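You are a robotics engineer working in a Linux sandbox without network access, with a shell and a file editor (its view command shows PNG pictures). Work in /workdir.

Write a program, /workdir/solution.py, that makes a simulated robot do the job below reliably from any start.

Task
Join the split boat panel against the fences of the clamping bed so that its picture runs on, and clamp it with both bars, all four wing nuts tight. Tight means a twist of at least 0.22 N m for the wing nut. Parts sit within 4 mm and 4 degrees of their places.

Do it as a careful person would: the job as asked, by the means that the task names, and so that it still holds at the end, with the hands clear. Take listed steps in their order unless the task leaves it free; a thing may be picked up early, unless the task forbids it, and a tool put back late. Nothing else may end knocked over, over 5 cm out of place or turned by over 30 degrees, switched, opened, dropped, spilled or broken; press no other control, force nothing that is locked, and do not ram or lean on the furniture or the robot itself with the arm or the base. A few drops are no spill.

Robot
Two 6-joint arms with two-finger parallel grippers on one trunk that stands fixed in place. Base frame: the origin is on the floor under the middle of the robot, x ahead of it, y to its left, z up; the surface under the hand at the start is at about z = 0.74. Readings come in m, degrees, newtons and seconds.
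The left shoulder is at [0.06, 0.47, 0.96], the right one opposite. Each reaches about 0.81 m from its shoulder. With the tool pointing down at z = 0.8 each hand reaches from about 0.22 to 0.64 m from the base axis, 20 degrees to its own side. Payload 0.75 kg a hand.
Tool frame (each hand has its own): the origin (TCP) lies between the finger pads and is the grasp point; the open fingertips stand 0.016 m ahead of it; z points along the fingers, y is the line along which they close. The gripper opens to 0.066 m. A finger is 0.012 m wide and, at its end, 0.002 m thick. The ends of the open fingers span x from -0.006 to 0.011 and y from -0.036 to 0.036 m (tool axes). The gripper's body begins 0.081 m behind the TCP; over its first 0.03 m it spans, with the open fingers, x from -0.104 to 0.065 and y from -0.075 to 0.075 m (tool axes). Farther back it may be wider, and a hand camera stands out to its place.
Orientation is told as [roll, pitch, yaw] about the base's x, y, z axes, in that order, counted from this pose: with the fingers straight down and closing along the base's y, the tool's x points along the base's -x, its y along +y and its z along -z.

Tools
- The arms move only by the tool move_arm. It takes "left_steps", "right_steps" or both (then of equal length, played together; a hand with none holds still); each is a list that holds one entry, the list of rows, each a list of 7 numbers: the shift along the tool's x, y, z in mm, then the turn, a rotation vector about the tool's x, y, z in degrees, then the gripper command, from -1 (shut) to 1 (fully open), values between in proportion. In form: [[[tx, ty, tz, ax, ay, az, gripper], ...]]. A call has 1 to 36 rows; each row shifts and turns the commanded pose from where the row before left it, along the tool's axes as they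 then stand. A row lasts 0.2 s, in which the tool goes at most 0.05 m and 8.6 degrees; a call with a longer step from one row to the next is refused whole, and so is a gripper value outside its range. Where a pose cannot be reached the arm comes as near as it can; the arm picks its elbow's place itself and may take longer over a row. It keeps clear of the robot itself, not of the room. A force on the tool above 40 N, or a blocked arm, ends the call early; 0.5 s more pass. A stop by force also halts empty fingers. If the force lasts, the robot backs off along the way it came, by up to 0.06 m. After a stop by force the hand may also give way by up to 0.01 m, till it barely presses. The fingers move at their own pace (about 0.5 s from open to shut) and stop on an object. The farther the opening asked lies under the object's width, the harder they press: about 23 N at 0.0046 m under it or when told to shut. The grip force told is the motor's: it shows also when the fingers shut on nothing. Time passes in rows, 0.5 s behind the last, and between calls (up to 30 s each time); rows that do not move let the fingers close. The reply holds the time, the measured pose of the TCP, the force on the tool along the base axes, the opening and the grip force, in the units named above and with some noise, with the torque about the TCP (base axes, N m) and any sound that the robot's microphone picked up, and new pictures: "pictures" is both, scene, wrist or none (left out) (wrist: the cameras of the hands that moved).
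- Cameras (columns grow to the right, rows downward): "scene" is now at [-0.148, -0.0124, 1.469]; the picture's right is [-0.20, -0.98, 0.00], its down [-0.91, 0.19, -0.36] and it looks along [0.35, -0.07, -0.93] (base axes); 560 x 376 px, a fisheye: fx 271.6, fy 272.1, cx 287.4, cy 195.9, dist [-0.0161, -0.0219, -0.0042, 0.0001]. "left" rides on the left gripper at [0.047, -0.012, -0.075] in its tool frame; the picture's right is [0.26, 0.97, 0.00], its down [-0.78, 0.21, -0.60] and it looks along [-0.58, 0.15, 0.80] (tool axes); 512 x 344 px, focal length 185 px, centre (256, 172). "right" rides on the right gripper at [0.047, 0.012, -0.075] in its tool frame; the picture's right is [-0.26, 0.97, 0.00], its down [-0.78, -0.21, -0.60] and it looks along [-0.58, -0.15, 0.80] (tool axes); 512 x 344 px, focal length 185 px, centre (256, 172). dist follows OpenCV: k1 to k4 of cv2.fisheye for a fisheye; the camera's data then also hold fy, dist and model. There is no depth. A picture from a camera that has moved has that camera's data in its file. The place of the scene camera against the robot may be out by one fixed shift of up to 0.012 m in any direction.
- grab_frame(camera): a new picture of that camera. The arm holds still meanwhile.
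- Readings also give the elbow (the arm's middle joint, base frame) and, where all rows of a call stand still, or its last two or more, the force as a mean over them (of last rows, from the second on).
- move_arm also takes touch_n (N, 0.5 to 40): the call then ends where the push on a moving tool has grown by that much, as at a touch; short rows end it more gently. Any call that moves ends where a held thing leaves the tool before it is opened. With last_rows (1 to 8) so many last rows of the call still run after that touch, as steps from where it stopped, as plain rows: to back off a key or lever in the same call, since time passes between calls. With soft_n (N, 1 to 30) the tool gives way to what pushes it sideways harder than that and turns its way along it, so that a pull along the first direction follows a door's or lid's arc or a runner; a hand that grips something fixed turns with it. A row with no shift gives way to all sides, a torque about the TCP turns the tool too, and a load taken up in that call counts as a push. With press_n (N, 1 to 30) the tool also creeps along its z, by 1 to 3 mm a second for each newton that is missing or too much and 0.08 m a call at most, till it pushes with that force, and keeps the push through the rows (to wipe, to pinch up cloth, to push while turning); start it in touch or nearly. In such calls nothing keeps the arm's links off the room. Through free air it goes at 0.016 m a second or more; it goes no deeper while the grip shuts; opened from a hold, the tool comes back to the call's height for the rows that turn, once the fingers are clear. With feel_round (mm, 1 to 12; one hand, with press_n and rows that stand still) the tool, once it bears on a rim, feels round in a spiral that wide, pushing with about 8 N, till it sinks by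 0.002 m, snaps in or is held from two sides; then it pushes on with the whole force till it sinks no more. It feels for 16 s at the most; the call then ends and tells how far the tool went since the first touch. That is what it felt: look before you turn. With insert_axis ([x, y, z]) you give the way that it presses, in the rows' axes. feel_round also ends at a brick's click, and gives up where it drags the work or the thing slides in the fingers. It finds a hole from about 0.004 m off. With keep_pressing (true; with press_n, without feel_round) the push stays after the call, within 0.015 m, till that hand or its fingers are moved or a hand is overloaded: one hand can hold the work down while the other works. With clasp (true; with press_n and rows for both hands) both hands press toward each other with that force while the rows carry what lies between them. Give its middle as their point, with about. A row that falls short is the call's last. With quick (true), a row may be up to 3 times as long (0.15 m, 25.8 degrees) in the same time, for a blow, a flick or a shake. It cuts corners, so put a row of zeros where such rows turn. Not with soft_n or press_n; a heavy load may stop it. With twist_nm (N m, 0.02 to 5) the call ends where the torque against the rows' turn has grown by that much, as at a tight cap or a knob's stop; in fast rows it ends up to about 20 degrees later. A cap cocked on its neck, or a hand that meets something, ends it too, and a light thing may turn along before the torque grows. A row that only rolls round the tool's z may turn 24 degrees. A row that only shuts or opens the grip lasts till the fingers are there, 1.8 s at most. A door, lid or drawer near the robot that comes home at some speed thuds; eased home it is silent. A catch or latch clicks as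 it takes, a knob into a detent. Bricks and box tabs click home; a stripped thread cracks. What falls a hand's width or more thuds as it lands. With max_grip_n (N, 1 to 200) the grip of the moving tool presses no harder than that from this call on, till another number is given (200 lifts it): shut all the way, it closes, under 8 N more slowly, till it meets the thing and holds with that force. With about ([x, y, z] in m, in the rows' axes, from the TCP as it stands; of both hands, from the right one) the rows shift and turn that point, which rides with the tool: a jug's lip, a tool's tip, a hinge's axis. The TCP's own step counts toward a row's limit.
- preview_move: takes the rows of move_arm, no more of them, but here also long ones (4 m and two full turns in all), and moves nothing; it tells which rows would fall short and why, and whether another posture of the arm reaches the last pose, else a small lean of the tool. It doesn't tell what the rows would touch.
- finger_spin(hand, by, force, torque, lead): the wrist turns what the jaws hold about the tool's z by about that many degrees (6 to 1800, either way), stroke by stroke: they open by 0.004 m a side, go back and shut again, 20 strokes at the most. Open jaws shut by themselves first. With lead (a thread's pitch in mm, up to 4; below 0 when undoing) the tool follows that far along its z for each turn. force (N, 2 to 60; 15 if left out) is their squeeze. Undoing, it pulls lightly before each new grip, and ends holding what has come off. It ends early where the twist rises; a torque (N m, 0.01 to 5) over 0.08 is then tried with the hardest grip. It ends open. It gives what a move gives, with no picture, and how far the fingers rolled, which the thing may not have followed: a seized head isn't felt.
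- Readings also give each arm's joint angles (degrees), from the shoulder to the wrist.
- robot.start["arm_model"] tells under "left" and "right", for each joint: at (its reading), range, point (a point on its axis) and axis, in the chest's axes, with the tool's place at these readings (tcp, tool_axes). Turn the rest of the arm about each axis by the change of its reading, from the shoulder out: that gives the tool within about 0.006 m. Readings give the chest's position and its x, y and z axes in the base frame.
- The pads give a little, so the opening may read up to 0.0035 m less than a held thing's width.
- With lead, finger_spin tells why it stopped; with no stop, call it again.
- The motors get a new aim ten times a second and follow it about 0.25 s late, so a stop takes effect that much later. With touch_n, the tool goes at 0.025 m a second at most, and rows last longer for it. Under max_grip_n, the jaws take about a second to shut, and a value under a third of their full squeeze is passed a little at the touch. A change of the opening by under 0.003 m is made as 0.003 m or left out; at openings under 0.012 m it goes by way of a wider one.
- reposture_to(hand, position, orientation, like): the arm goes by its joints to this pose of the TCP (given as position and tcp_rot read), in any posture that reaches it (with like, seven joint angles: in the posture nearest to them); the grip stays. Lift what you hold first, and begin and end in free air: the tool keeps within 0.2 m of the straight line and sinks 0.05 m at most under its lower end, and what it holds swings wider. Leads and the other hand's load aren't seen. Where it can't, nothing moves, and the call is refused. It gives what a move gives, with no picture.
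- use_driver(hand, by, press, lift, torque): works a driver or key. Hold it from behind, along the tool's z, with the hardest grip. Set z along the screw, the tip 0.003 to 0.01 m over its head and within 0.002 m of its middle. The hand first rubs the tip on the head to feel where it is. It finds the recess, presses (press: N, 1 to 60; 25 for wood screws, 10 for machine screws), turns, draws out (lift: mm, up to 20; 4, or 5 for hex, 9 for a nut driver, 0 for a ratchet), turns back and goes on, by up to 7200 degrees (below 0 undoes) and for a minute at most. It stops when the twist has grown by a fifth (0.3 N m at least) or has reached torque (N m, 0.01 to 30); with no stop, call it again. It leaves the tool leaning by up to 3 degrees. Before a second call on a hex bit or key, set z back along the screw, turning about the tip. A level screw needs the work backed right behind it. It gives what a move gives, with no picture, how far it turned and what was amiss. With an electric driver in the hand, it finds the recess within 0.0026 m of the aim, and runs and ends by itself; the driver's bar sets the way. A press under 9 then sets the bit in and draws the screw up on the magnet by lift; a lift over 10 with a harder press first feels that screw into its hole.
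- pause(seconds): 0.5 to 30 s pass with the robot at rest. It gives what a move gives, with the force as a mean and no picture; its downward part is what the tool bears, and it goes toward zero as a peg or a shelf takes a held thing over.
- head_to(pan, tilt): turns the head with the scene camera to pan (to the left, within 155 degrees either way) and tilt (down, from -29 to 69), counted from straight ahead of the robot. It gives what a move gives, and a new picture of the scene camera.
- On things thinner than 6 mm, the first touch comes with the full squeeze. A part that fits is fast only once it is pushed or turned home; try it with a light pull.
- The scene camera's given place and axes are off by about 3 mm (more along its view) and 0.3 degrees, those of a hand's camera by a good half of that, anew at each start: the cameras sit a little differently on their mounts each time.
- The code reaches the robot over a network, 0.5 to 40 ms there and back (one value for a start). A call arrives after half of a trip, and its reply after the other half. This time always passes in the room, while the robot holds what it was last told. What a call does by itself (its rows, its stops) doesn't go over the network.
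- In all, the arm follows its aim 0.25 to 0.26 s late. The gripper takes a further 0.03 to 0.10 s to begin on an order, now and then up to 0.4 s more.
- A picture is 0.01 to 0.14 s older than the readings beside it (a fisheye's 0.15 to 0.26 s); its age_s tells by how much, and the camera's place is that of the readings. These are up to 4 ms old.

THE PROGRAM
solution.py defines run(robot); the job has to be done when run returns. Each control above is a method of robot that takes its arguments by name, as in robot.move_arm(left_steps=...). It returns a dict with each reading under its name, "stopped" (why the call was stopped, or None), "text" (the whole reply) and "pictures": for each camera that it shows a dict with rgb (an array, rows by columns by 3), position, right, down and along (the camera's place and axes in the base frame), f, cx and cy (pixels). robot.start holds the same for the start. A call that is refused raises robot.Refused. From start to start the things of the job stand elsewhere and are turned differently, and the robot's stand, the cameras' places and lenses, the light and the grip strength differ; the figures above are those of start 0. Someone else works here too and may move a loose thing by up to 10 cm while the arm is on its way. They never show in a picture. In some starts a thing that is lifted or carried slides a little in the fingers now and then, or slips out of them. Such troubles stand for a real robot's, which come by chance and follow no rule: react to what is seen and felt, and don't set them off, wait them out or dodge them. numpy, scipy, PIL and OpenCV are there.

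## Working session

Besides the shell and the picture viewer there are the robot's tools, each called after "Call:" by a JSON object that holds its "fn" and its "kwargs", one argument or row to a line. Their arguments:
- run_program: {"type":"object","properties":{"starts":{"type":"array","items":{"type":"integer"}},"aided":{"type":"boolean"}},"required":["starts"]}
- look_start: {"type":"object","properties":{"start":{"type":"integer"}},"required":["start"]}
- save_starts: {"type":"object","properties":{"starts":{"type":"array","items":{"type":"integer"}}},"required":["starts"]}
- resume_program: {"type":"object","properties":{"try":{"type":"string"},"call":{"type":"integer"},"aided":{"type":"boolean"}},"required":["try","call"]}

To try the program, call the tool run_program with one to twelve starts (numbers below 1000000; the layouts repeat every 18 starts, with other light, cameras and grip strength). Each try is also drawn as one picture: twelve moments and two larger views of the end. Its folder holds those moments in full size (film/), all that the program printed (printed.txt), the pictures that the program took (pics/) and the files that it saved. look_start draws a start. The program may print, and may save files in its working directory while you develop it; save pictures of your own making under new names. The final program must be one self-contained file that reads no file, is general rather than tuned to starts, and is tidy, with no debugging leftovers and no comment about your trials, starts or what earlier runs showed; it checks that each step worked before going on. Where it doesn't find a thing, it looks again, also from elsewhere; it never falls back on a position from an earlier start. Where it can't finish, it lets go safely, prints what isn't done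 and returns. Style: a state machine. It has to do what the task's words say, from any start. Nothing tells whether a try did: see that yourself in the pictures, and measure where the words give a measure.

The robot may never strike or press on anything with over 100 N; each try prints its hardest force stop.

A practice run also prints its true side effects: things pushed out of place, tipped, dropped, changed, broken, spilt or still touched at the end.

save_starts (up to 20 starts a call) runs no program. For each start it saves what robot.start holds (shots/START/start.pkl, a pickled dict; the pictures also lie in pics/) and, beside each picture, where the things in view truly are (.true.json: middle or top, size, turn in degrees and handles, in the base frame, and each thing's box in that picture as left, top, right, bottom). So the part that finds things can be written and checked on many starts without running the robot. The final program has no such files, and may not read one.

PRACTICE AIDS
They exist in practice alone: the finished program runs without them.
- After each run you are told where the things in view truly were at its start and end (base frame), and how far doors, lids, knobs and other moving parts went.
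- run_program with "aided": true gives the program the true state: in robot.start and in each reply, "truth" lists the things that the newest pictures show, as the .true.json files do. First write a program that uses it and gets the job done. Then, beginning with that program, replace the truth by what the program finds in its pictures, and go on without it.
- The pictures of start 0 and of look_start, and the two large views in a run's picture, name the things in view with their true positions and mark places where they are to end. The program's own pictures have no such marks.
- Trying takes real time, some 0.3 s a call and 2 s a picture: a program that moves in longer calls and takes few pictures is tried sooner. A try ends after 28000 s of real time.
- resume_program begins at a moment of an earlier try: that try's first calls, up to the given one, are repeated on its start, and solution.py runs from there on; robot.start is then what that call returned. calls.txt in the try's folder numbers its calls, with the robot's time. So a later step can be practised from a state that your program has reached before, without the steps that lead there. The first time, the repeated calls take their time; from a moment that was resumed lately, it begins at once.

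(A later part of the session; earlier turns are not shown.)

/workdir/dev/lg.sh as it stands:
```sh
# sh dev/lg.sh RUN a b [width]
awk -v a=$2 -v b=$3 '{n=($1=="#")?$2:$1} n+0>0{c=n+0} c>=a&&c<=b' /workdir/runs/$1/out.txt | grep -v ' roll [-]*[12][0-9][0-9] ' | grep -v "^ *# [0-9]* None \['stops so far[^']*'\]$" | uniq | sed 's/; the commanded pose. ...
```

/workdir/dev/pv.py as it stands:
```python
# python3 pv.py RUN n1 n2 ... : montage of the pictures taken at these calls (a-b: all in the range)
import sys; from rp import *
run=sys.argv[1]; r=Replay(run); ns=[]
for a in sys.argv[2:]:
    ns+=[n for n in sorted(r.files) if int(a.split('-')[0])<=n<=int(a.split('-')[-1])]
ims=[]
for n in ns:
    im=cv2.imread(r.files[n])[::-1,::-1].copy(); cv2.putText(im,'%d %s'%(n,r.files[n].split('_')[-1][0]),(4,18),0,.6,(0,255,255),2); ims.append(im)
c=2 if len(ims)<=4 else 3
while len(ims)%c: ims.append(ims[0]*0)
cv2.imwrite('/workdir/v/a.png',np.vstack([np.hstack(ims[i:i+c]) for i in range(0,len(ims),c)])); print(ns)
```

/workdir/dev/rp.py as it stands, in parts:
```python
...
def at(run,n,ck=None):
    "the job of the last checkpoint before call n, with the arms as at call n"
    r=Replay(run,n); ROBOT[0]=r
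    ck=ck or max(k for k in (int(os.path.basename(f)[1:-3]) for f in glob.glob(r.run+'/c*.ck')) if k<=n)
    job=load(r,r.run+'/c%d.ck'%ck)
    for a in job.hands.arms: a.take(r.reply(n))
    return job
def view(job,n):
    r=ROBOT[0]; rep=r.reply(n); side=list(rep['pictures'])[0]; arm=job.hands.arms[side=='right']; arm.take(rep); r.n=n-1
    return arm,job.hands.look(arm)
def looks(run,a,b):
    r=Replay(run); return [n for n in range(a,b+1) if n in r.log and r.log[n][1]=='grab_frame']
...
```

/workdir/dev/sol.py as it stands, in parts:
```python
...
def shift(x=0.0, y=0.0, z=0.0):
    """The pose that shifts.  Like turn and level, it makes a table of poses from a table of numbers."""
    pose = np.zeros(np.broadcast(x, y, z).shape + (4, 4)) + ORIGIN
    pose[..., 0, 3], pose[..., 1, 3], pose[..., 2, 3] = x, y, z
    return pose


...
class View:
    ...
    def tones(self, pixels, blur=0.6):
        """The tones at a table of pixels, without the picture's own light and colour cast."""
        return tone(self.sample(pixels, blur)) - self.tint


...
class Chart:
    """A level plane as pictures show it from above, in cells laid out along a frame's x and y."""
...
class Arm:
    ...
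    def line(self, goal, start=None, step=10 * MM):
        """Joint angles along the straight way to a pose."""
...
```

View /workdir/v/a.png

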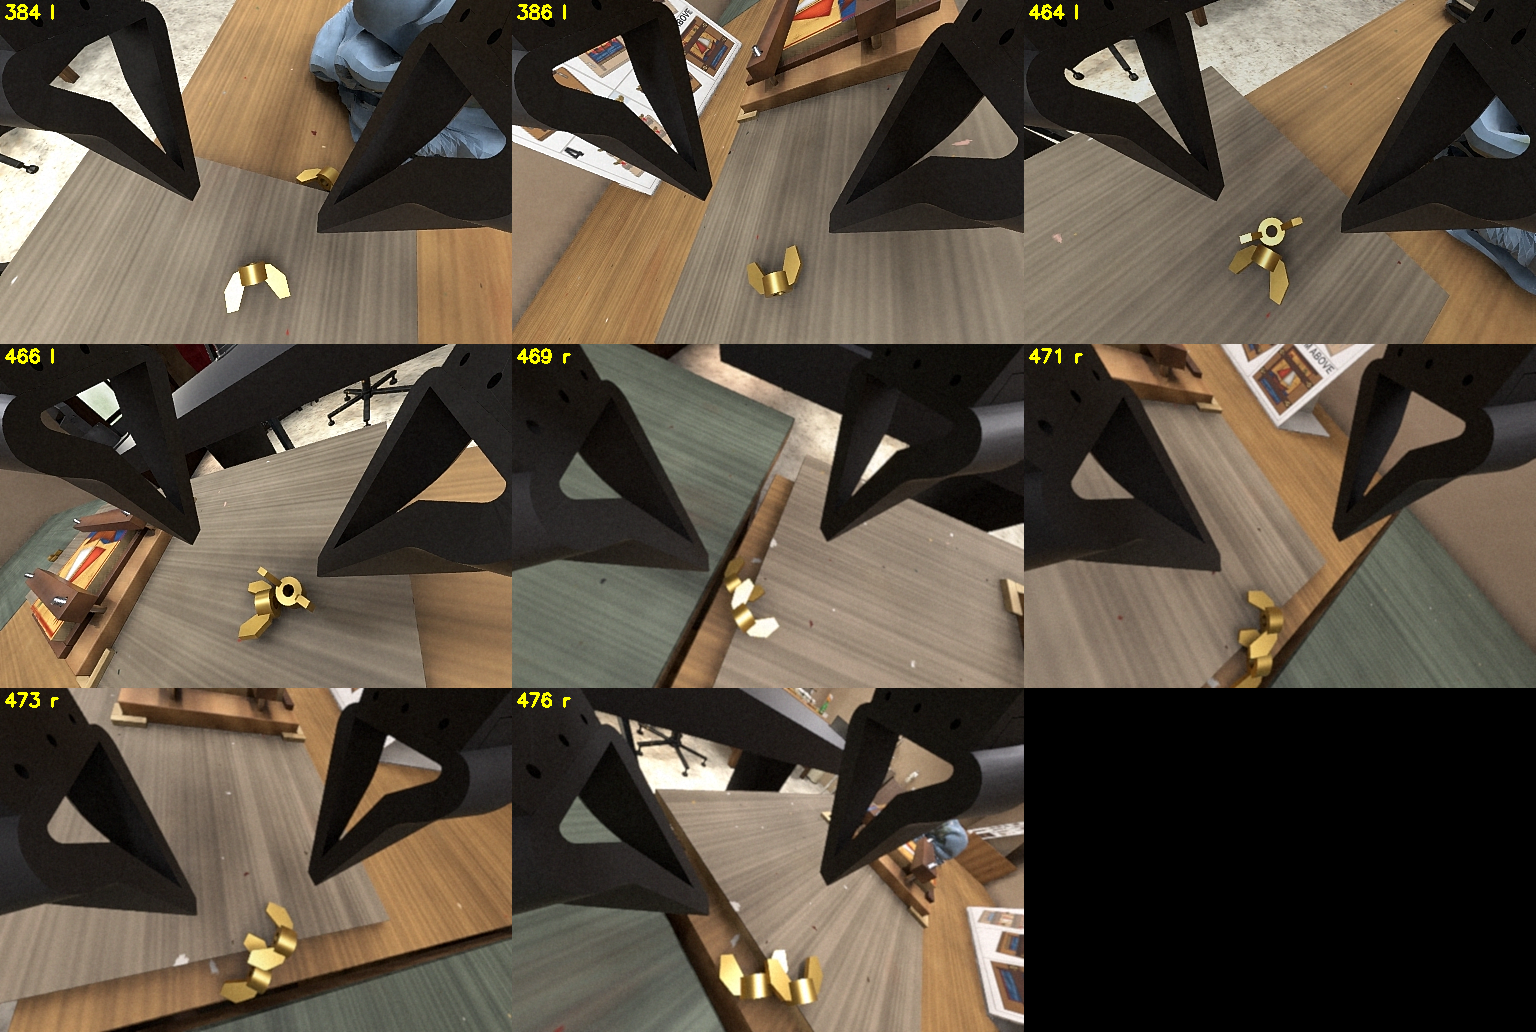

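```bash
cd /workdir; sh dev/lg.sh 048_start96 386 391 330; sh dev/lg.sh 048_start96 440 445 330; echo; sh dev/lg.sh 048_start99 780 1010 170 | grep -v 'register\|track' | awk 'NR<=150' 
```

```text
 386 685 identify win?
 386 685 plan wing nut (46.5,417.6,-1.3|-30.9/85.8) 19.7 l w42 34>35 (0.0,330.0,3.8|-150.0/24.0) ; l w18 10>10 (-55.0,115.0,69.0|165.0/0.0)
 388 689 track wing nut (47.2,417.4,-1.0|-30.4/86.3) s0.88 n120 TRUE (5,319,9|31/90) (15,-394,9|-122/90) (40,409,-2|-30/86) (-4,-411,-2|-125/88)
 389 691 settle [-0.81 0.57 -2.24] 0.8
 # 390 stopped in row 4 (left hand): the force on the tool passed its limit at 49 N (the readings are from after the stop)
Trouble: the left arm was stopped: stopped in row 4 (left hand): the force on the tool passed its limit at 49 N (the readings are from after the stop)
 390 693 recover s0.88 n120
 441 778 track wing nut (9.0,322.8,10.7|20.0/89.5) s0.96 n106 TRUE (9,313,9|21/90) (15,-394,9|-122/90) (-9,342,9|-149/90) (-4,-411,-2|-125/88)
 442 780 settle [-0.41 -0.2 0.37] 0.4
 # 444 stopped in row 4 (left hand): the force on the tool passed its limit at 40 N (the readings are from after the stop)
Trouble: the left arm was stopped: stopped in row 4 (left hand): the force on the tool passed its limit at 40 N (the readings are from after the stop)
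 444 783 recover s0.96 n106

 780 1300 identify win(-78.9,-330.4,9.1|150.6/89.0)
 780 1300 plan wing nut (-78.9,-330.4,9.1|150.6/89.0) 10.4 r w42 29>35 (-80.0,-330.0,3.8|-60.0/24.0) ; r w18 0>0 (55.0,-115.0,69.0|45.0/0.0)
 784 1307 settle [-0.27 -0.55 0.54] 0.3
 785 1308 settle [-0.22 0.7 1.09] 0.2
 789 1316 grip change [ 0.86 0.7 -1.47 -0.52 0.64 0.27] s0.82 n111 w 41.0 (-82.2,-330.1,33.1|-60.4/22.4) TRUE (55,115,76|111/0) (-56,-114,72|36/0) (-55,116,72|-74/0) (-91
 790 1318 settle [ 0.18 -0.07 0.71] 0.3
 791 1319 settle [ 0.28 -0.08 0.23] 0.3
 792 1320 let go (-80.0,-329.5,4.0|-60.0/23.9)
 799 1328 identify win(-78.4,-329.1,0.5|119.5/1.0)
 799 1328 plan wing nut (-78.4,-329.1,0.5|119.5/1.0) 4.3 r w18 1>0 (55.0,-115.0,69.0|-135.0/0.0)
 802 1333 settle [0.71 1.07 0.88] 0.2
 804 1336 settle [ 0.12 0.02 -0.17] 0.3
 808 1341 grip change [ 0.95 0.41 -0.09 0.33 1.21 0.07] s0.78 n108 w 17.3 (51.0,-116.6,81.9|-135.4/2.5) TRUE (55,115,76|111/0) (-56,-114,72|36/0) (-55,116,72|-74/0) (48,-
 811 1344 settle [-0.04 -0.66 0.57] 0.3
 812 1344 grip change [-0.18 -0.08 -0.42 0. 0.14 0.06] s0.79 n108 w 17.3 (53.6,-115.2,75.9|-134.4/0.5) TRUE (55,115,76|111/0) (-56,-114,72|36/0) (-55,116,72|-74/0) (51,-1
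 816 1348 aimed [ 0.52 0.01 -0.23]
 817 1350 dip from [ 57.48 -114.31 78.61] asked 63.0 got [ 55.17 -116.49 67.64] F [-0.9 -1. 4.3] w 17.3
 818 1352 guide asked (55.2,-116.5,64.6|165.0/0.9) got (55.1,-114.7,67.7|165.4/0.6) F [11.8 7.9 -5.6] tw 0.03
 819 1354 dip from [ 55.06 -114.67 67.75] asked 74.7 got [ 54.9 -114.76 67.99] F [22.3 13.3 -9.3] w 17.3
 820 1355 dip from [ 54.9 -114.76 67.99] asked 67.7 got [ 54.9 -114.76 67.99] F [22.2 13.2 -9.2] w 17.3
 820 1355 let go (54.9,-114.8,68.0|165.0/0.6)
 824 1362 wings (55.9,-115.1,66.8|165.5/1.1) s0.91 lean 0 right TRUE (55,115,76|111/0) (-56,-115,72|36/0) (-55,115,72|-75/0) (54,-115,79|-14/0)
 827 1366 settle [-0.6 -0.75 0.04] 0.2
 828 1367 settle [ 1.02 -0.08 0.06] 0.1
 # 870 stopped in row 9 (right hand): the torque grew by the amount asked
 877 1461 roll 4 -> -46.9 lead 1.0 tw 0.22 [ 55.98 -112.34 70.32] w 23.7
 878 1462 roll 4 -> -43.6 lead 1.6 tw 0.32 [ 55.86 -112.32 70.33] w 24.3
 879 1463 roll 4 -> -39.7 lead 1.7 tw 0.39 [ 55.97 -112.22 70.32] w 24.6
 880 1464 roll 4 -> -36.0 lead 2.1 tw 0.44 [ 56.19 -112.22 70.32] w 25.0
 881 1465 roll 4 -> -32.1 lead 2.1 tw 0.47 [ 56.31 -112.13 70.41] w 25.0
 882 1466 roll 4 -> -28.3 lead 2.3 tw 0.52 [ 56.53 -112.16 70.41] w 25.3
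 883 1467 roll -42 -> -67.1 lead -0.9 tw 0.00 [ 55.22 -113.11 70.35] w 28.2
 884 1468 roll -44 -> -111.4 lead -0.5 tw 0.01 [ 55.1 -112.57 70.66] w 28.2
 890 1476 roll 42 -> 36.1 lead 0.8 tw 0.04 [ 54.71 -114.91 70.88] w 28.2
 891 1477 TURNED (55, -115) 12
 894 1485 wings (56.0,114.9,66.9|111.8/0.3) s0.92 lean 15 left TRUE (56,115,76|111/0) (-56,-115,72|36/0) (-54,115,72|-75/0) (54,-115,72|-19/0)
 896 1492 settle [ 1.13 1.64 -0.32] 0.1
 897 1493 settle [-1.15 -1.18 -0.46] 0.3
 899 1495 roll 82 -> 110.4 lead 1.3 tw 0.01 [ 57.68 115.58 71.93] w 28.5
 # 952 stopped in row 17 (left hand): the torque grew by the amount asked
 959 1615 roll 4 -> 4.1 lead 0.6 tw 0.00 [ 55.74 113.68 68.74] w 23.4
 960 1616 roll 4 -> 8.2 lead 0.6 tw -0.03 [ 55.74 113.99 68.65] w 23.4
 961 1617 roll 4 -> 12.1 lead 0.7 tw 0.03 [ 55.65 114. 68.66] w 23.4
 962 1618 roll 4 -> 15.9 lead 0.9 tw 0.08 [ 55.83 113.82 67.25] w 23.4
 963 1619 roll 4 -> 20.2 lead 0.5 tw -0.04 [ 54.88 114.49 66.54] w 23.4
 964 1620 roll 4 -> 24.0 lead 0.8 tw 0.07 [ 55.72 114.55 66.46] w 23.4
 965 1620 roll 4 -> 28.2 lead 0.6 tw 0.00 [ 54.85 115.01 65.93] w 23.4
 966 1622 roll 4 -> 31.9 lead 0.8 tw 0.07 [ 55.08 115.36 66.15] w 23.4
 967 1622 roll 4 -> 35.6 lead 1.2 tw 0.09 [ 55.64 115.17 67.76] w 23.4
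 968 1623 roll 4 -> 39.8 lead 0.9 tw 0.07 [ 56.37 114.77 68.07] w 23.4
 969 1624 roll 4 -> 44.1 lead 0.7 tw 0.07 [ 56.69 114.47 69.86] w 23.4
 970 1625 roll 4 -> 48.0 lead 0.8 tw 0.08 [ 57.82 113.58 70.65] w 23.4
 971 1626 roll 4 -> 52.0 lead 0.8 tw 0.03 [ 57.66 114.36 70.58] w 23.4
 972 1627 roll 4 -> 56.0 lead 0.8 tw -0.04 [ 57.54 114.12 70.57] w 23.4
 973 1628 roll 4 -> 60.1 lead 0.6 tw -0.03 [ 57.22 113.93 70.56] w 23.4
 974 1629 roll 4 -> 64.0 lead 0.7 tw 0.03 [ 58.11 113.78 74.66] w 23.4
 975 1630 roll 4 -> 68.3 lead 0.5 tw -0.03 [ 58.27 112.94 72.75] w 23.4
 976 1631 roll 4 -> 72.2 lead 0.6 tw -0.01 [ 58.26 113.71 71.75] w 23.4
 977 1632 roll 4 -> 75.8 lead 0.9 tw 0.02 [ 58.06 114.65 70.68] w 23.4
 978 1633 roll 4 -> 80.4 lead 0.4 tw -0.01 [ 56.77 114.58 69.84] w 23.4
 979 1634 roll 4 -> 84.3 lead 0.5 tw 0.01 [ 57.07 114.24 69.94] w 23.4
 980 1634 roll 4 -> 88.1 lead 0.6 tw 0.03 [ 57.16 113.7 70.12] w 23.4
 981 1635 roll 4 -> 92.0 lead 0.8 tw 0.10 [ 57.29 113.7 70.14] w 23.4
 982 1636 roll 4 -> 96.0 lead 0.8 tw 0.04 [ 56.67 114.45 68.95] w 23.4
 983 1637 roll 4 -> 100.3 lead 0.5 tw 0.04 [ 56.23 114.87 67.15] w 23.4
 984 1638 roll 4 -> 104.3 lead 0.4 tw -0.01 [ 56. 115.09 67.33] w 23.4
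 985 1639 roll 4 -> 108.1 lead 0.7 tw 0.05 [ 56.22 115.15 66.06] w 23.4
 986 1640 roll 4 -> 112.0 lead 0.8 tw 0.00 [ 55.93 115.22 67.75] w 23.4
 987 1641 roll 4 -> 115.9 lead 0.8 tw 0.05 [ 56.56 114.86 68.55] w 23.4
 988 1642 roll 4 -> 120.3 lead 0.4 tw -0.02 [ 56.23 114.69 68.54] w 23.4
 989 1643 roll 4 -> 123.9 lead 0.9 tw 0.04 [ 56.57 114.98 69.06] w 23.4
 990 1644 roll 4 -> 128.0 lead 0.8 tw 0.09 [ 56.99 114.4 70.45] w 23.4
 991 1645 roll 4 -> 131.9 lead 0.9 tw 0.03 [ 57.52 114.14 70.76] w 23.4
 992 1646 roll 4 -> 136.0 lead 0.7 tw -0.01 [ 57.73 113.9 70.16] w 23.4
 993 1647 roll 4 -> 139.9 lead 0.9 tw 0.09 [ 57.64 114.38 70.77] w 23.4
Trouble: a wing nut does not come tight.
1006 1679 recover s0.92 n96
```

```bash
cd /workdir; cat src/40_arm.py
```

```text
# ---------------------------------------------------------------------------------------- arms

DOWN = turn(1, np.pi)
OFFSET_DOUBT = np.array([1.2, 0.7, 0.7, 2.5, 2.5, 3.0]) * DEG
MOUNT_DOUBT = np.r_[[2 * MM] * 3, [0.15 * DEG] * 3]
FULL_OPENING = 0.066
PAD = np.array([4, 0, 11]) * MM      # where the fingers grip, in the tool's frame


class Trouble(Exception):
    """A step did not go as planned."""


def aim(point, azimuth, lean, roll=0.0):
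    """The tool at a point, its fingers leaning from straight down toward an azimuth."""
    return level(*point, azimuth) @ turn(1, np.pi - lean) @ turn(2, roll)


class Linkage:
    """The kinematics of one arm, taken from the robot's own description."""

    def __init__(self, start, side):
        model = start['arm_model'][side]
        points, axes, at = np.array(model['point']), np.array(model['axis']), np.array(model['at']) * DEG
        used = [0, 1, 3, 4, 5, 6]
        self.low, self.high = np.array(model['range'])[used].T * DEG
        self.low[2], self.high[2], self.low[4] = 22 * DEG, 150 * DEG, 9 * DEG
        self.sense = np.sign(axes[0, 2])
        self.shoulder = points[1] + start['chest position']
        upper = points[3] - points[1]
        self.upper, self.fore = np.linalg.norm(upper), np.linalg.norm(points[5] - points[3])
        self.hand = np.linalg.norm(model['tcp'] - points[5])
        self.crank = np.arctan2(upper @ np.cross(axes[1], Z), upper[2]) - at[1]

    def dead_band(self, q):
        """Half of each joint's dead band.  The shoulder's grows as the arm stretches out."""
        stretch = self.upper * np.sin(q[1] + self.crank) + self.fore * np.sin(q[1] + q[2])
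        return np.array([0.12, 0.35 + 1.75 * stretch, 0.3, 0.1, 0.12, 0.08]) * DEG

    def elbow(self, q):
        upper = level(*self.shoulder, self.sense * q[0]) @ turn(1, q[1] + self.crank)
        return upper @ shift(z=self.upper) @ turn(1, q[2] - self.crank)

    def forward(self, q):
        wrist = self.elbow(q) @ shift(z=self.fore) @ turn(2, self.sense * q[3]) @ turn(1, q[4])
        return wrist @ turn(2, self.sense * q[5]) @ shift(z=self.hand)

    def backward(self, pose):
        """The joint angles of a pose or of a table of poses, elbow up; NaN out of reach."""
        wrist = pose[..., :3, 3] - pose[..., :3, 2] * self.hand - self.shoulder
        cosine = (np.sum(wrist ** 2, -1) - self.upper ** 2 - self.fore ** 2) / (2 * self.upper * self.fore)
        bend, azimuth = np.arccos(np.where(np.abs(cosine) < 1, cosine, np.nan)), heading(wrist)
        slope = np.arctan2(np.hypot(wrist[..., 0], wrist[..., 1]), wrist[..., 2]) \
            - np.arctan2(self.fore * np.sin(bend), self.upper + self.fore * cosine)
        rest = turn(1, -slope - bend) @ turn(2, -azimuth) @ pose
        return np.stack([self.sense * azimuth, slope - self.crank, bend + self.crank,
                         self.sense * heading(rest[..., 2]), np.arccos(np.clip(rest[..., 2, 2], -1, 1)),
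                         self.sense * np.arctan2(rest[..., 2, 1], -rest[..., 2, 0])], -1)


class Arm:
    """One arm.  Poses are true ones: the readings mended by the calibration."""

    def __init__(self, robot, side):
        self.robot, self.side = robot, side
        self.linkage = Linkage(robot.start, side)
        self.base, self.offsets, self.mount = np.eye(4), np.zeros(6), np.zeros(6)
        self.take(robot.start)
        self.camera = inverse(self.read) @ View(robot.start['pictures'][side]).pose
        self.opening, self.load, self.tint = FULL_OPENING, None, np.zeros(3)
        self.restart()

    def take(self, reply):
        side = self.side
        self.read = shift(*reply[side + '_position'])
        self.read[:3, :3] = Rotation.from_euler('xyz', reply[side + '_tcp_rot'], degrees=True).as_matrix()
        self.read = self.read @ DOWN
        self.q = np.array(reply[side + '_joint angles'])[[0, 1, 3, 4, 5, 6]] * DEG
        self.width, self.squeeze = reply[side + '_width'], reply[side + '_finger_force']
        self.force, self.moment = (np.array(reply[side + name]) for name in ('_contact_force', '_moment'))
        exact = self.linkage.backward(self.read)
        if np.abs(exact - self.q).max() < 1 * DEG:
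            self.q = exact

    def restart(self):
        """The command begins anew from where the arm is."""
        self.command, self.slack, self.bias = self.q.copy(), np.zeros(6), np.zeros(6)

    def mend(self, q, offsets):
        return self.linkage.forward(q + offsets) @ inverse(self.linkage.forward(q))

    @property
    def pose(self):
        return self.base @ self.mend(self.q, self.offsets) @ self.read

    @property
    def shoulder(self):
        return carry(self.base, self.linkage.shoulder)

    def reach(self, pose):
        """The joint readings at which the tool has a pose, and how far they keep inside their ranges."""
        q = wrap(self.linkage.backward(inverse(self.base) @ pose) - self.offsets)
        spare = np.minimum(q - self.linkage.low, self.linkage.high - q) * (1, 2, 1, 1, 1, 1)
        return q, np.nan_to_num(spare.min(-1), nan=-1)

    def joints(self, pose, margin=3 * DEG):
        q, spare = self.reach(pose)
        return q if spare > margin else None

    def strain(self, poses):
        """How awkward each pose is for the arm; infinite where it is out of reach."""
        q, spare = self.reach(poses)
        cost = (lean_of(poses) / (45 * DEG)) ** 2 + 0.3 * (q[..., 3] / (60 * DEG)) ** 2 + 0.1 * (q[..., 5] / np.pi) ** 2
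        cost += (np.maximum(55 * DEG - q[..., 2], 0) / (25 * DEG)) ** 2 + np.maximum(1 - spare / (15 * DEG), 0) ** 2
        return np.where(spare > 5 * DEG, cost, np.inf)

    def tool(self, q):
        return self.base @ self.linkage.forward(q + self.offsets)

    def eye(self, pose):
        """The hand camera's pose when the tool has that one."""
        return pose @ self.camera @ to_pose(self.mount)

    def parts(self, q, opening=None):
        """The arm's far end as a list of (model, pose)."""
        tool, half = self.tool(q), (self.width if opening is None else opening) / 2
        return [*((model, tool @ shift(y=side * half)) for side, model in FINGERS.items()),
                (PALM, tool), (FOREARM, self.base @ self.linkage.elbow(q + self.offsets))]

    def room(self, q, obstacles, opening=None, load=None):
        """The clearance of the arm and of a load, (model, pose in the tool), at those joint angles."""
        parts = self.parts(q, opening) + ([(load[0], self.tool(q) @ load[1])] if load else [])
        return clearance(np.concatenate([carry(pose, model.skin) for model, pose in parts]), obstacles)

    def line(self, goal, start=None, step=10 * MM):
        """Joint angles along the straight way to a pose."""
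        start = self.pose if start is None else start
        distance, angle = apart(start, goal)
        count = int(max(distance / step, angle / (5 * DEG))) + 1
        way = []
        for part in np.arange(1, count + 1) / count:
            pose = blend(start, goal, part)
            pose[:3, 3] = start[:3, 3] + (goal[:3, 3] - start[:3, 3]) * part
            way.append(self.joints(pose, margin=0.0))
        if any(q is None for q in way) or np.abs(np.diff(way, axis=0)).max(initial=0) > 45 * DEG:
            raise Trouble(f'the {self.side} arm cannot go that way')
        return way

    def pace(self, way, speed, spin):
        """Spread a way of joint angles over rows."""
        way = [self.q, *way]
        fine = [self.q]
        for a, b in zip(way, way[1:]):
            count = int(np.abs(b - a).max() / (2 * DEG)) + 1
            fine += [a + (b - a) * part for part in np.arange(1, count + 1) / count]
        poses = [self.linkage.forward(q) for q in fine]
        rows = np.cumsum([0] + [np.max(np.divide(apart(a, b), (speed, spin))) + 1e-9
                                for a, b in zip(poses, poses[1:])])
        times = np.linspace(0, rows[-1], int(rows[-1]) + 2)[1:]
        return np.transpose([np.interp(times, rows, column) for column in np.transpose(fine)])

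    def play(self, way, speed=40 * MM, spin=8 * DEG, rest=0, touching=False, **options):
        """Follow a way of joint angles, taking up each joint's dead band where it turns round."""
        began, expected, commands = self.q, self.q, [self.command]
        for q in self.pace(way, speed, spin):
            moves = np.abs(q - expected) > 0.03 * DEG
            self.slack = np.where(moves, np.sign(q - expected) * self.linkage.dead_band(q), self.slack)
            expected = np.where(moves, q, expected)
            commands.append(np.where(moves, q + self.bias + self.slack, commands[-1]))
        reply = self.send(commands + commands[-1:] * rest, **options)
        if not touching and not reply['stopped']:
            lead, band, moved = self.command - self.q, self.linkage.dead_band(self.q), np.abs(self.q - began)
            shown = np.where(moved > np.minimum(band, 0.3 * DEG), lead - self.slack,
                             np.clip(self.bias, lead - band, lead + band))
            self.bias = self.bias + (shown - self.bias) * (1 if moved.max() > 10 * DEG else 0.7)
        return reply

    def send(self, commands, **options):
        """Play commanded joint angles as rows."""
        grip = float(np.clip(2 * self.opening / FULL_OPENING - 1, -1, 1))
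        rows, poses = [], [self.linkage.forward(q) for q in commands]
        for a, b in zip(poses, poses[1:]):
            step = to_six(inverse(a) @ b)
            turning = np.linalg.norm(step[3:]) / (8.5 * DEG)
            if np.linalg.norm(step[:5]) < 1e-6:
                step[:5], turning = 0, abs(step[5]) / (23.5 * DEG)
            count = int(max(np.linalg.norm(step[:3]) / 0.049, turning)) + 1
            for k in range(count):
                part = to_pose(np.r_[0, 0, 0, step[3:] * k / count])[:3, :3].T @ step[:3]
                rows.append([*(part / count / MM).tolist(), *(step[3:] / count / DEG).tolist(), grip])
        for first in range(0, len(rows), 36):
            reply = self.robot.move_arm(**{self.side + '_steps': [rows[first:first + 36]]}, **options)
            self.take(reply)
            if reply['stopped']:
                self.restart()
                return reply
            if any('out of reach' in name for name in reply):
                self.command = self.q + self.bias + self.slack
                return {**reply, 'stopped': 'a row fell short'}
        self.command = commands[-1]
        return reply

    def slide(self, goal, speed=20 * MM, **options):
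        """Go straight to a pose."""
        reply = self.play(self.line(goal), speed, **options)
        if reply['stopped']:
            raise Trouble(f'the {self.side} arm was stopped: {reply["stopped"]}')

    def settle(self, goal, within=1.5 * MM, tries=3):
        """Creep up to a pose until the readings agree with it; a few more tries if they are far from that."""
        miss = np.zeros(3)
        for attempt in range(tries + 3):
            distance, angle = apart(self.pose, goal)
            if distance < (within if attempt < tries else 5 * MM) and (angle < 1 * DEG or attempt >= tries):
                return
            last, miss = miss, goal[:3, 3] - self.pose[:3, 3]
            short = 0.35 * miss * (miss @ last < 0)     # after an overshoot
            self.slide(shift(*-short) @ goal, np.clip(distance / 2.5, 4 * MM, 12 * MM), rest=1)
        if apart(self.pose, goal)[0] > 8 * MM:
            raise Trouble(f'the {self.side} hand is held up')

    def haul(self, goal):
        """Drag what the fingers hold toward a pose, the command running ahead as far as it must; then ease off."""
        way = self.line(goal, step=15 * MM)
        for q in way + way[-1:] * 4:
            if apart(self.pose, goal)[0] > 5 * MM:
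                if self.send(np.linspace(self.command, self.command + q - self.q, 4))['stopped']:
                    break
        self.ease(4)

    def ease(self, rows=1):
        """Take the command to the middle of the dead bands, so that the arm stays put when it is shaken."""
        self.send(np.linspace(self.command, self.q + self.bias, rows + 1))
        self.slack = np.zeros(6)

    def finely(self, goal, point):
        """Joint angles that put a point of the tool where a pose has it, by wrist and shoulder alone."""
        free = np.eye(6)[[1, 3, 4, 5]]

        def error(change):
            tool = self.tool(self.q + change @ free)
            return np.r_[carry(tool, point) - carry(goal, point), 0.1 * to_six(tool @ inverse(goal))[5]]

        guess = free @ (self.reach(goal)[0] - self.q)
        return self.q + least_squares(error, np.nan_to_num(guess), method='lm').x @ free

    def take_aim(self, goal, point, within=0.2 * MM, tries=4):
        """Turn the wrist so that lowering the shoulder will bring a point of the tool to its place."""
        for _ in range(tries):
            q = self.finely(goal, point)
            if np.abs(q - self.q)[3:].max() < within / self.linkage.hand:
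                return
            self.play([np.r_[self.q[:3], q[3:]]], 4 * MM, rest=1)

    def dip(self, point, height, speed=3 * MM):
        """Bring a point of the tool toward a height by the shoulder alone; the height that it gets to."""
        here = carry(self.pose, point)
        q = self.q + np.eye(6)[1] * (here[2] - height) / np.linalg.norm((here - self.shoulder)[:2])
        self.play([q], speed, rest=1, touching=True)
        return carry(self.pose, point)[2]

    def roll(self, angle, pace=23 * DEG, rest=0, **options):
        """Turn the hand about its fingers by the last joint alone; above 0 is clockwise from above."""
        parts = np.r_[np.linspace(0, 1, 2 + int(abs(angle) / pace)), np.ones(rest)]
        return self.send(self.command + np.outer(parts, np.eye(6)[5]) * self.linkage.sense * angle, **options)

    @property
    def rolled(self):
        return self.linkage.sense * self.q[5]

    @property
    def twist(self):
        """The torque against a clockwise roll."""
        return -self.moment @ self.read[:3, 2]

    def grip(self, opening, rest=1, **options):
        self.opening = opening
        return self.send([self.command] * (1 + rest), **options)

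    def look(self, in_the_way):
        """A picture of the hand's camera, with the fingers and these other parts masked."""
        view = View(self.robot.grab_frame(camera=self.side)['pictures'][self.side])
        view.read, view.q = view.pose, self.q
        view.pose = self.base @ self.camera_pose(view, self.offsets, self.mount)
        covered = np.zeros(view.free.shape, np.uint8)
        for model, pose in self.parts(self.q)[:2] + in_the_way:
            for solid in model.solids:
                corners = carry(inverse(view.pose) @ pose, solid.corners)
                if corners[:, 2].min() > 5 * MM:
                    outline = np.clip(view.pixels(corners), -9999, 9999).astype(np.int32)
                    cv2.fillConvexPoly(covered, cv2.convexHull(outline), 1)
        view.free = cv2.dilate(covered, np.ones((7, 7), np.uint8)) == 0
        return view

    def camera_pose(self, view, offsets, mount):
        return self.mend(view.q, offsets) @ view.read @ to_pose(mount)
```

```bash
cd /workdir; awk '$1>=893 && $1<=960' runs/048_start99/out.txt | sed 's/  */ /g' | cut -c1-120 | head -50; grep 'hauled\|bench moved\|wings' runs/048_start99/out.txt | cut -c1-220; cd dev; python3 pv.py 048_start99 894 1007-1030
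```

```text
 894 1485 register [ 3.14 -0.69 -0.9 0.15 -0.52 -1.24] s0.55 n195
 894 1485 wings (56.0,114.9,66.9|111.8/0.3) s0.92 lean 15 left TRUE (56,115,76|111/0) (-56,-115,72|36/0) (-54,115,72|-75
 896 1492 settle [ 1.13 1.64 -0.32] 0.1
 897 1493 settle [-1.15 -1.18 -0.46] 0.3
 899 1495 roll 82 -> 110.4 lead 1.3 tw 0.01 [ 57.68 115.58 71.93] w 28.5
 900 1498 roll -222 -> -110.4 lead 0.1 tw 0.02 [ 57.25 111.22 76.73] w 55.4
 904 1512 roll 222 -> 110.2 lead 1.5 tw 0.13 [ 55.41 123.74 61.17] w 24.6
 905 1514 roll -222 -> -110.3 lead 0.0 tw -0.05 [ 55.14 114.83 70.09] w 55.4
 907 1521 roll 222 -> 110.4 lead 1.4 tw -0.02 [ 52.13 116.91 53.52] w 27.5
 908 1524 roll -222 -> -110.9 lead 0.7 tw -0.02 [ 52.01 114.67 58.39] w 55.0
 916 1538 roll 222 -> 110.6 lead 1.1 tw 0.08 [ 52.6 116.32 65.66] w 27.5
 917 1541 roll -222 -> -110.6 lead 0.3 tw 0.00 [ 53.09 115.07 72.27] w 55.4
 925 1555 roll 222 -> 110.8 lead 0.9 tw -0.00 [ 45.6 121.46 66.42] w 27.5
 926 1558 roll -222 -> -110.3 lead 0.0 tw -0.04 [ 43.32 123.06 56.74] w 55.4
 934 1573 roll 222 -> 110.2 lead 1.4 tw -0.00 [ 47.54 118.81 59.25] w 27.5
 935 1575 roll -222 -> -110.9 lead 0.5 tw -0.00 [ 47.9 118.16 62.24] w 55.4
 943 1590 roll 224 -> 111.2 lead 1.0 tw 0.02 [ 53.92 112.58 50.76] w 28.5
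 944 1593 roll -222 -> -106.6 lead -3.3 tw -0.99 [ 52.71 119.66 41.92] w 57.0
 952 1607 roll 218 -> 3.3 lead -0.0 tw 0.03 [ 44.52 114.22 37.73] w 28.2
 959 1615 roll 4 -> 4.1 lead 0.6 tw 0.00 [ 55.74 113.68 68.74] w 23.4
 960 1616 roll 4 -> 8.2 lead 0.6 tw -0.03 [ 55.74 113.99 68.65] w 23.4
 302   502   hauled right [-1.22 -1.35 -0.78] lean 29
 302   502   bench moved (-152.3,-1.7,-0.8|0.6/0.5) s0.84 n215 now [466.61 -96.98] [0.624, -0.094, 0.786]
 309   510   bench moved (23.4,-3.2,2.0|-0.4/0.2) s0.24 n93 now [ 490. -100.] [0.474, -0.093, 0.786]
 311   514   bench moved (-20.6,5.7,-0.4|1.1/0.1) s0.50 n192 now [469.37 -94.31] [0.474, -0.093, 0.786]
 422   691   wings (-54.9,115.3,67.8|45.5/0.5) s0.81 lean 2 left  TRUE (8,-356,9|37/90) (-58,114,79|-132/0) (-122,-367,9|-104/90)
 513   847   wings (-55.1,-115.0,67.9|166.2/0.2) s0.95 lean 0 right  TRUE (-52,-117,79|-12/0) (-58,113,74|70/0) (-122,-367,9|-104/90)
 563   948   wings (-55.5,115.3,62.2|68.9/0.6) s0.80 lean 1 left  TRUE (-52,-116,72|39/0) (-58,114,74|69/0) (-122,-366,9|-104/90)
 590   999   wings (-54.9,-115.3,62.4|37.5/0.5) s0.90 lean 1 right  TRUE (-52,-116,72|39/0) (-57,114,72|-73/0) (-122,-366,9|-104/90)
 602  1020   wings (-55.1,114.0,64.4|104.6/0.6) s0.71 lean 1 left  TRUE (-52,-116,72|37/0) (-57,114,72|-73/0) (-122,-366,9|-104/90)
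 685  1160   wings (55.4,114.9,67.4|105.8/0.4) s0.75 lean 15 left  TRUE (53,116,79|106/0) (-52,-116,72|37/0) (-57,114,72|-73/0) (-122,-366,9|-104/90)
 824  1362   wings (55.9,-115.1,66.8|165.5/1.1) s0.91 lean 0 right  TRUE (55,115,76|111/0) (-56,-115,72|36/0) (-55,115,72|-75/0) (54,-115,79|-14/0)
 894  1485   wings (56.0,114.9,66.9|111.8/0.3) s0.92 lean 15 left  TRUE (56,115,76|111/0) (-56,-115,72|36/0) (-54,115,72|-75/0) (54,-115,72|-19/0)
1013  1692   bench moved (53.9,-19.9,2.1|-4.1/0.2) s0.10 n35 now [ 529.99 -115.  ] [0.513, -0.107, 0.786]
1015  1695   bench moved (-22.6,5.4,-0.1|-0.8/0.1) s0.38 n155 now [ 507.71 -108.41] [0.513, -0.107, 0.786]
1027  1713   hauled right [-3.99 -0.29  0.51] lean 0
1027  1713   bench moved (-44.5,-3.8,0.1|-0.5/0.4) s0.90 n167 now [ 463.06 -109.23] [0.513, -0.107, 0.786]
1032  1718   bench moved (0.5,0.3,0.3|0.6/0.1) s0.53 n210 now [ 463.59 -108.99] [0.469, -0.107, 0.786]
1035  1728   wings (54.6,114.9,67.1|66.2/0.3) s0.92 lean 19 left  TRUE (62,111,75|64/0) (-62,-112,72|33/0) (-48,118,72|-78/0)
Trouble: the fingers have closed on the wings of a nut.
1085  1832   bench moved (22.0,-4.9,2.0|-2.3/0.2) s0.32 n97 now [ 485. -115.] [0.469, -0.107, 0.786]
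1087  1835   bench moved (-20.9,4.8,-0.3|2.4/0.1) s0.41 n164 now [ 464.67 -108.  ] [0.469, -0.107, 0.786]
1090  1842   wings (54.5,114.8,65.7|158.0/0.4) s0.87 lean 19 left  TRUE (62,112,73|154/0) (-61,-111,72|33/0) (-48,118,72|-77/0)
Trouble: the fingers have closed on the wings of a nut.
1108  1872   bench moved (-0.2,0.2,-0.6|0.0/0.2) s0.44 n133 now [ 464.08 -107.54] [0.469, -0.107, 0.786]
1111  1879   wings (54.3,114.5,65.9|145.2/0.7) s0.86 lean 19 left  TRUE (62,112,73|141/0) (-62,-111,72|33/0) (-47,118,72|-78/0) (48,-118,72|-22/0)
1130  1907   bench moved (0.7,-0.4,-1.2|-0.1/0.2) s0.41 n125 now [ 464.67 -107.9 ] [0.47, -0.107, 0.786]
1133  1915   wings (55.1,115.1,62.6|113.2/0.2) s0.82 lean 18 left  TRUE (62,112,73|110/0) (-62,-111,72|33/0) (-48,119,72|-78/0) (47,-118,72|-22/0)
1177  1971   bench moved (0.9,-0.6,-1.7|-0.0/0.1) s0.40 n126 now [ 465.36 -108.4 ] [0.47, -0.106, 0.786]
1180  1978   wings (54.5,114.4,66.7|41.6/0.5) s0.89 lean 19 left  TRUE (62,111,73|38/0) (-62,-112,72|33/0) (-48,118,72|-78/0) (48,-119,72|-22/0)
1209  2013   bench moved (0.2,-0.0,-0.8|-0.1/0.1) s0.44 n135 now [ 465.19 -107.87] [0.47, -0.107, 0.786]
1212  2020   wings (55.2,115.0,62.1|15.0/0.3) s0.84 lean 18 left  TRUE (63,112,73|11/0) (-62,-111,72|33/0) (-47,119,72|-78/0) (48,-118,72|-22/0)
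1246  2063   bench moved (25.6,-5.7,2.0|0.8/0.2) s0.25 n85 now [ 490. -115.] [0.472, -0.109, 0.786]
1248  2066   bench moved (-23.2,3.9,-0.1|-1.2/0.0) s0.39 n152 now [ 467.06 -109.91] [0.472, -0.109, 0.786]
1251  2073   wings (54.7,114.6,65.9|4.5/0.4) s0.88 lean 21 left  TRUE (63,111,73|0/0) (-63,-111,72|32/0) (-47,119,72|-78/0) (47,-118,72|-22/0)
1273  2103   bench moved (0.2,-0.1,-0.8|0.2/0.1) s0.45 n139 now [ 466.84 -109.87] [0.472, -0.109, 0.786]
1276  2109   wings (54.8,114.3,66.2|175.1/0.4) s0.86 lean 19 left  TRUE (63,111,73|-9/0) (-63,-111,72|32/0) (-47,119,72|-78/0) (47,-118,72|-22/0)Traceback (most recent call last):
  File "/workdir/dev/pv.py", line 11, in <module>
    cv2.imwrite('/workdir/v/a.png',np.vstack([np.hstack(ims[i:i+c]) for i in range(0,len(ims),c)])); print(ns)
                                              ~~~~~~~~~^^^^^^^^^^^^
    return _nx.concatenate(arrs, 1, dtype=dtype, casting=casting)
           ~~~~~~~~~~~~~~~^^^^^^^^^^^^^^^^^^^^^^^^^^^^^^^^^^^^^^^
ValueError: all the input array dimensions except for the concatenation axis must match exactly, but along dimension 0, the array at index 0 has size 344 and the array at index 2 has size 376
```

View /workdir/v/a.png

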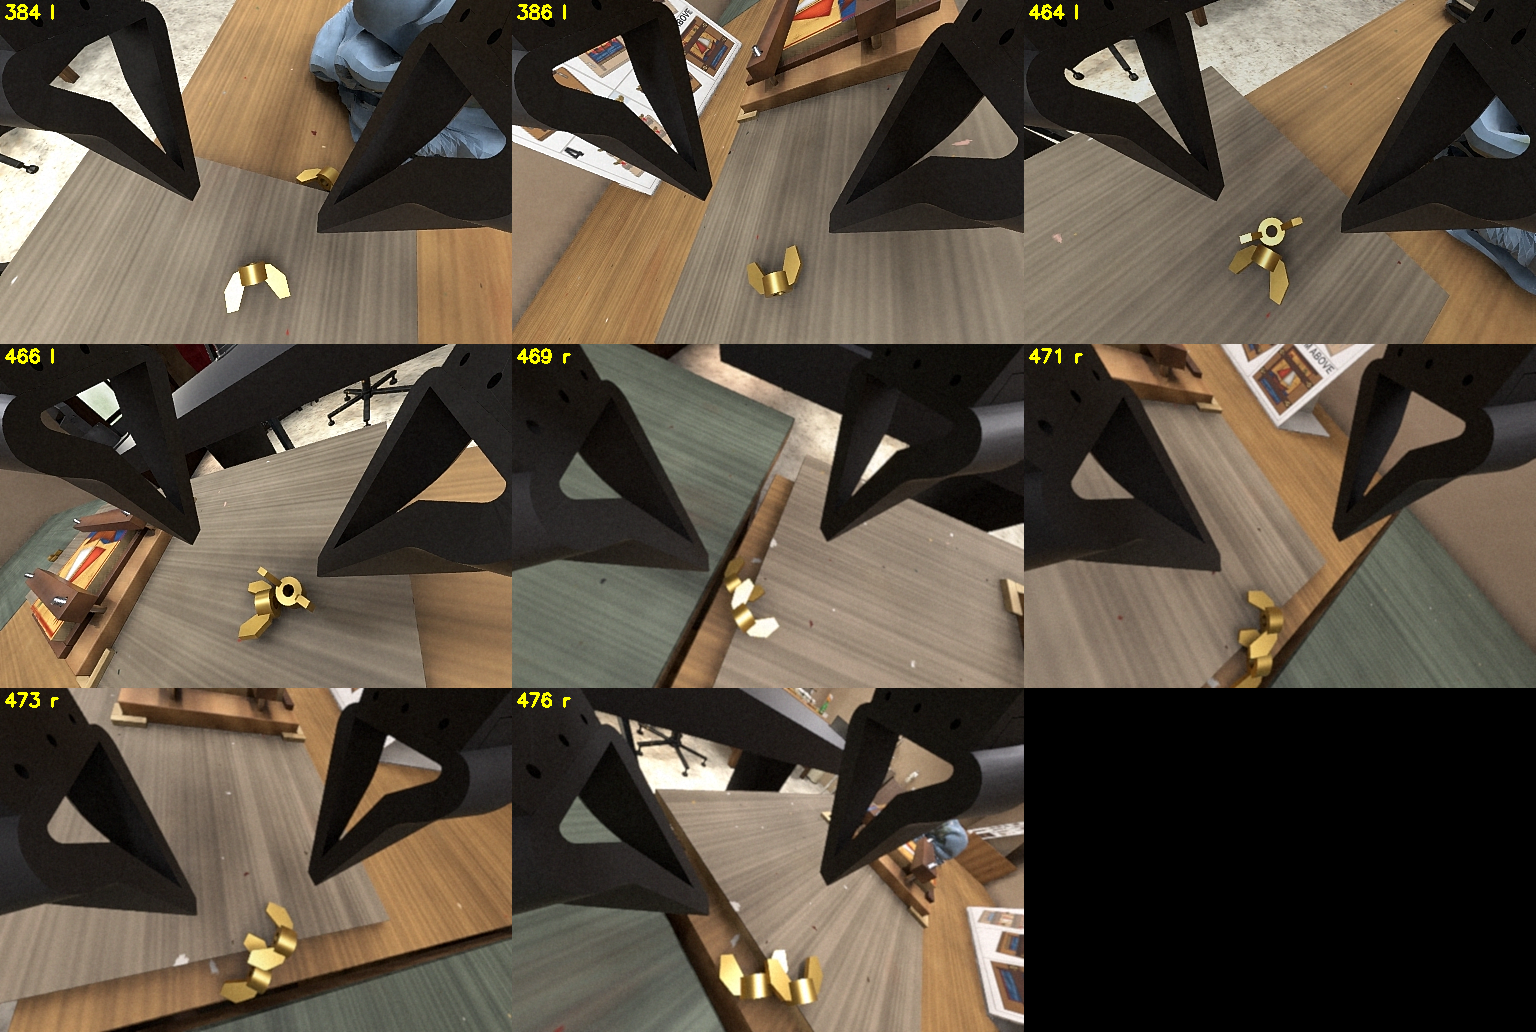

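```bash
cd /workdir/dev; sed -i "s/im=cv2.imread(r.files\[n\])\[::-1,::-1\].copy()/im=cv2.resize(cv2.imread(r.files[n]),(512,344))[::-1,::-1].copy()/" pv.py; cat > /tmp/a.py <<'E'
from rp import *
ims=[]
for run in ('048_start99','048_start96','048_start92','048_start103'):
    cks=sorted(int(os.path.basename(f)[1:-3]) for f in glob.glob('/workdir/runs/%s/c*.ck'%run))
    job=at(run,cks[0]); V=[view(job,n)[1] for n in looks(run,1,cks[0])]
    ch=Chart(V,shift(z=-.012),(0.36,0.72),2*MM)
    rgb=np.exp(ch.tones@np.linalg.inv(TONE_MIX))-14
    im=np.clip(rgb,0,255).astype(np.uint8)[::-1,::-1,::-1].copy()
    for x in range(-300,301,50): cv2.line(im,(0,int((360-x)/2)),(12 if x%100 else 720,int((360-x)/2)),(0,255,255) if x else (0,0,255),1)
    for y in range(-700,701,100): cv2.line(im,(int((720-y)/2),0),(int((720-y)/2),360 if abs(y) in(500,) else 10),(0,255,255),1)
    ims.append(im)
cv2.imwrite('/workdir/v/a.png',np.vstack([np.hstack(ims[:2]),np.hstack(ims[2:])]))
E
python3 - < /tmp/a.py 2>&1 | tail -3
```

```text
(no output)
```

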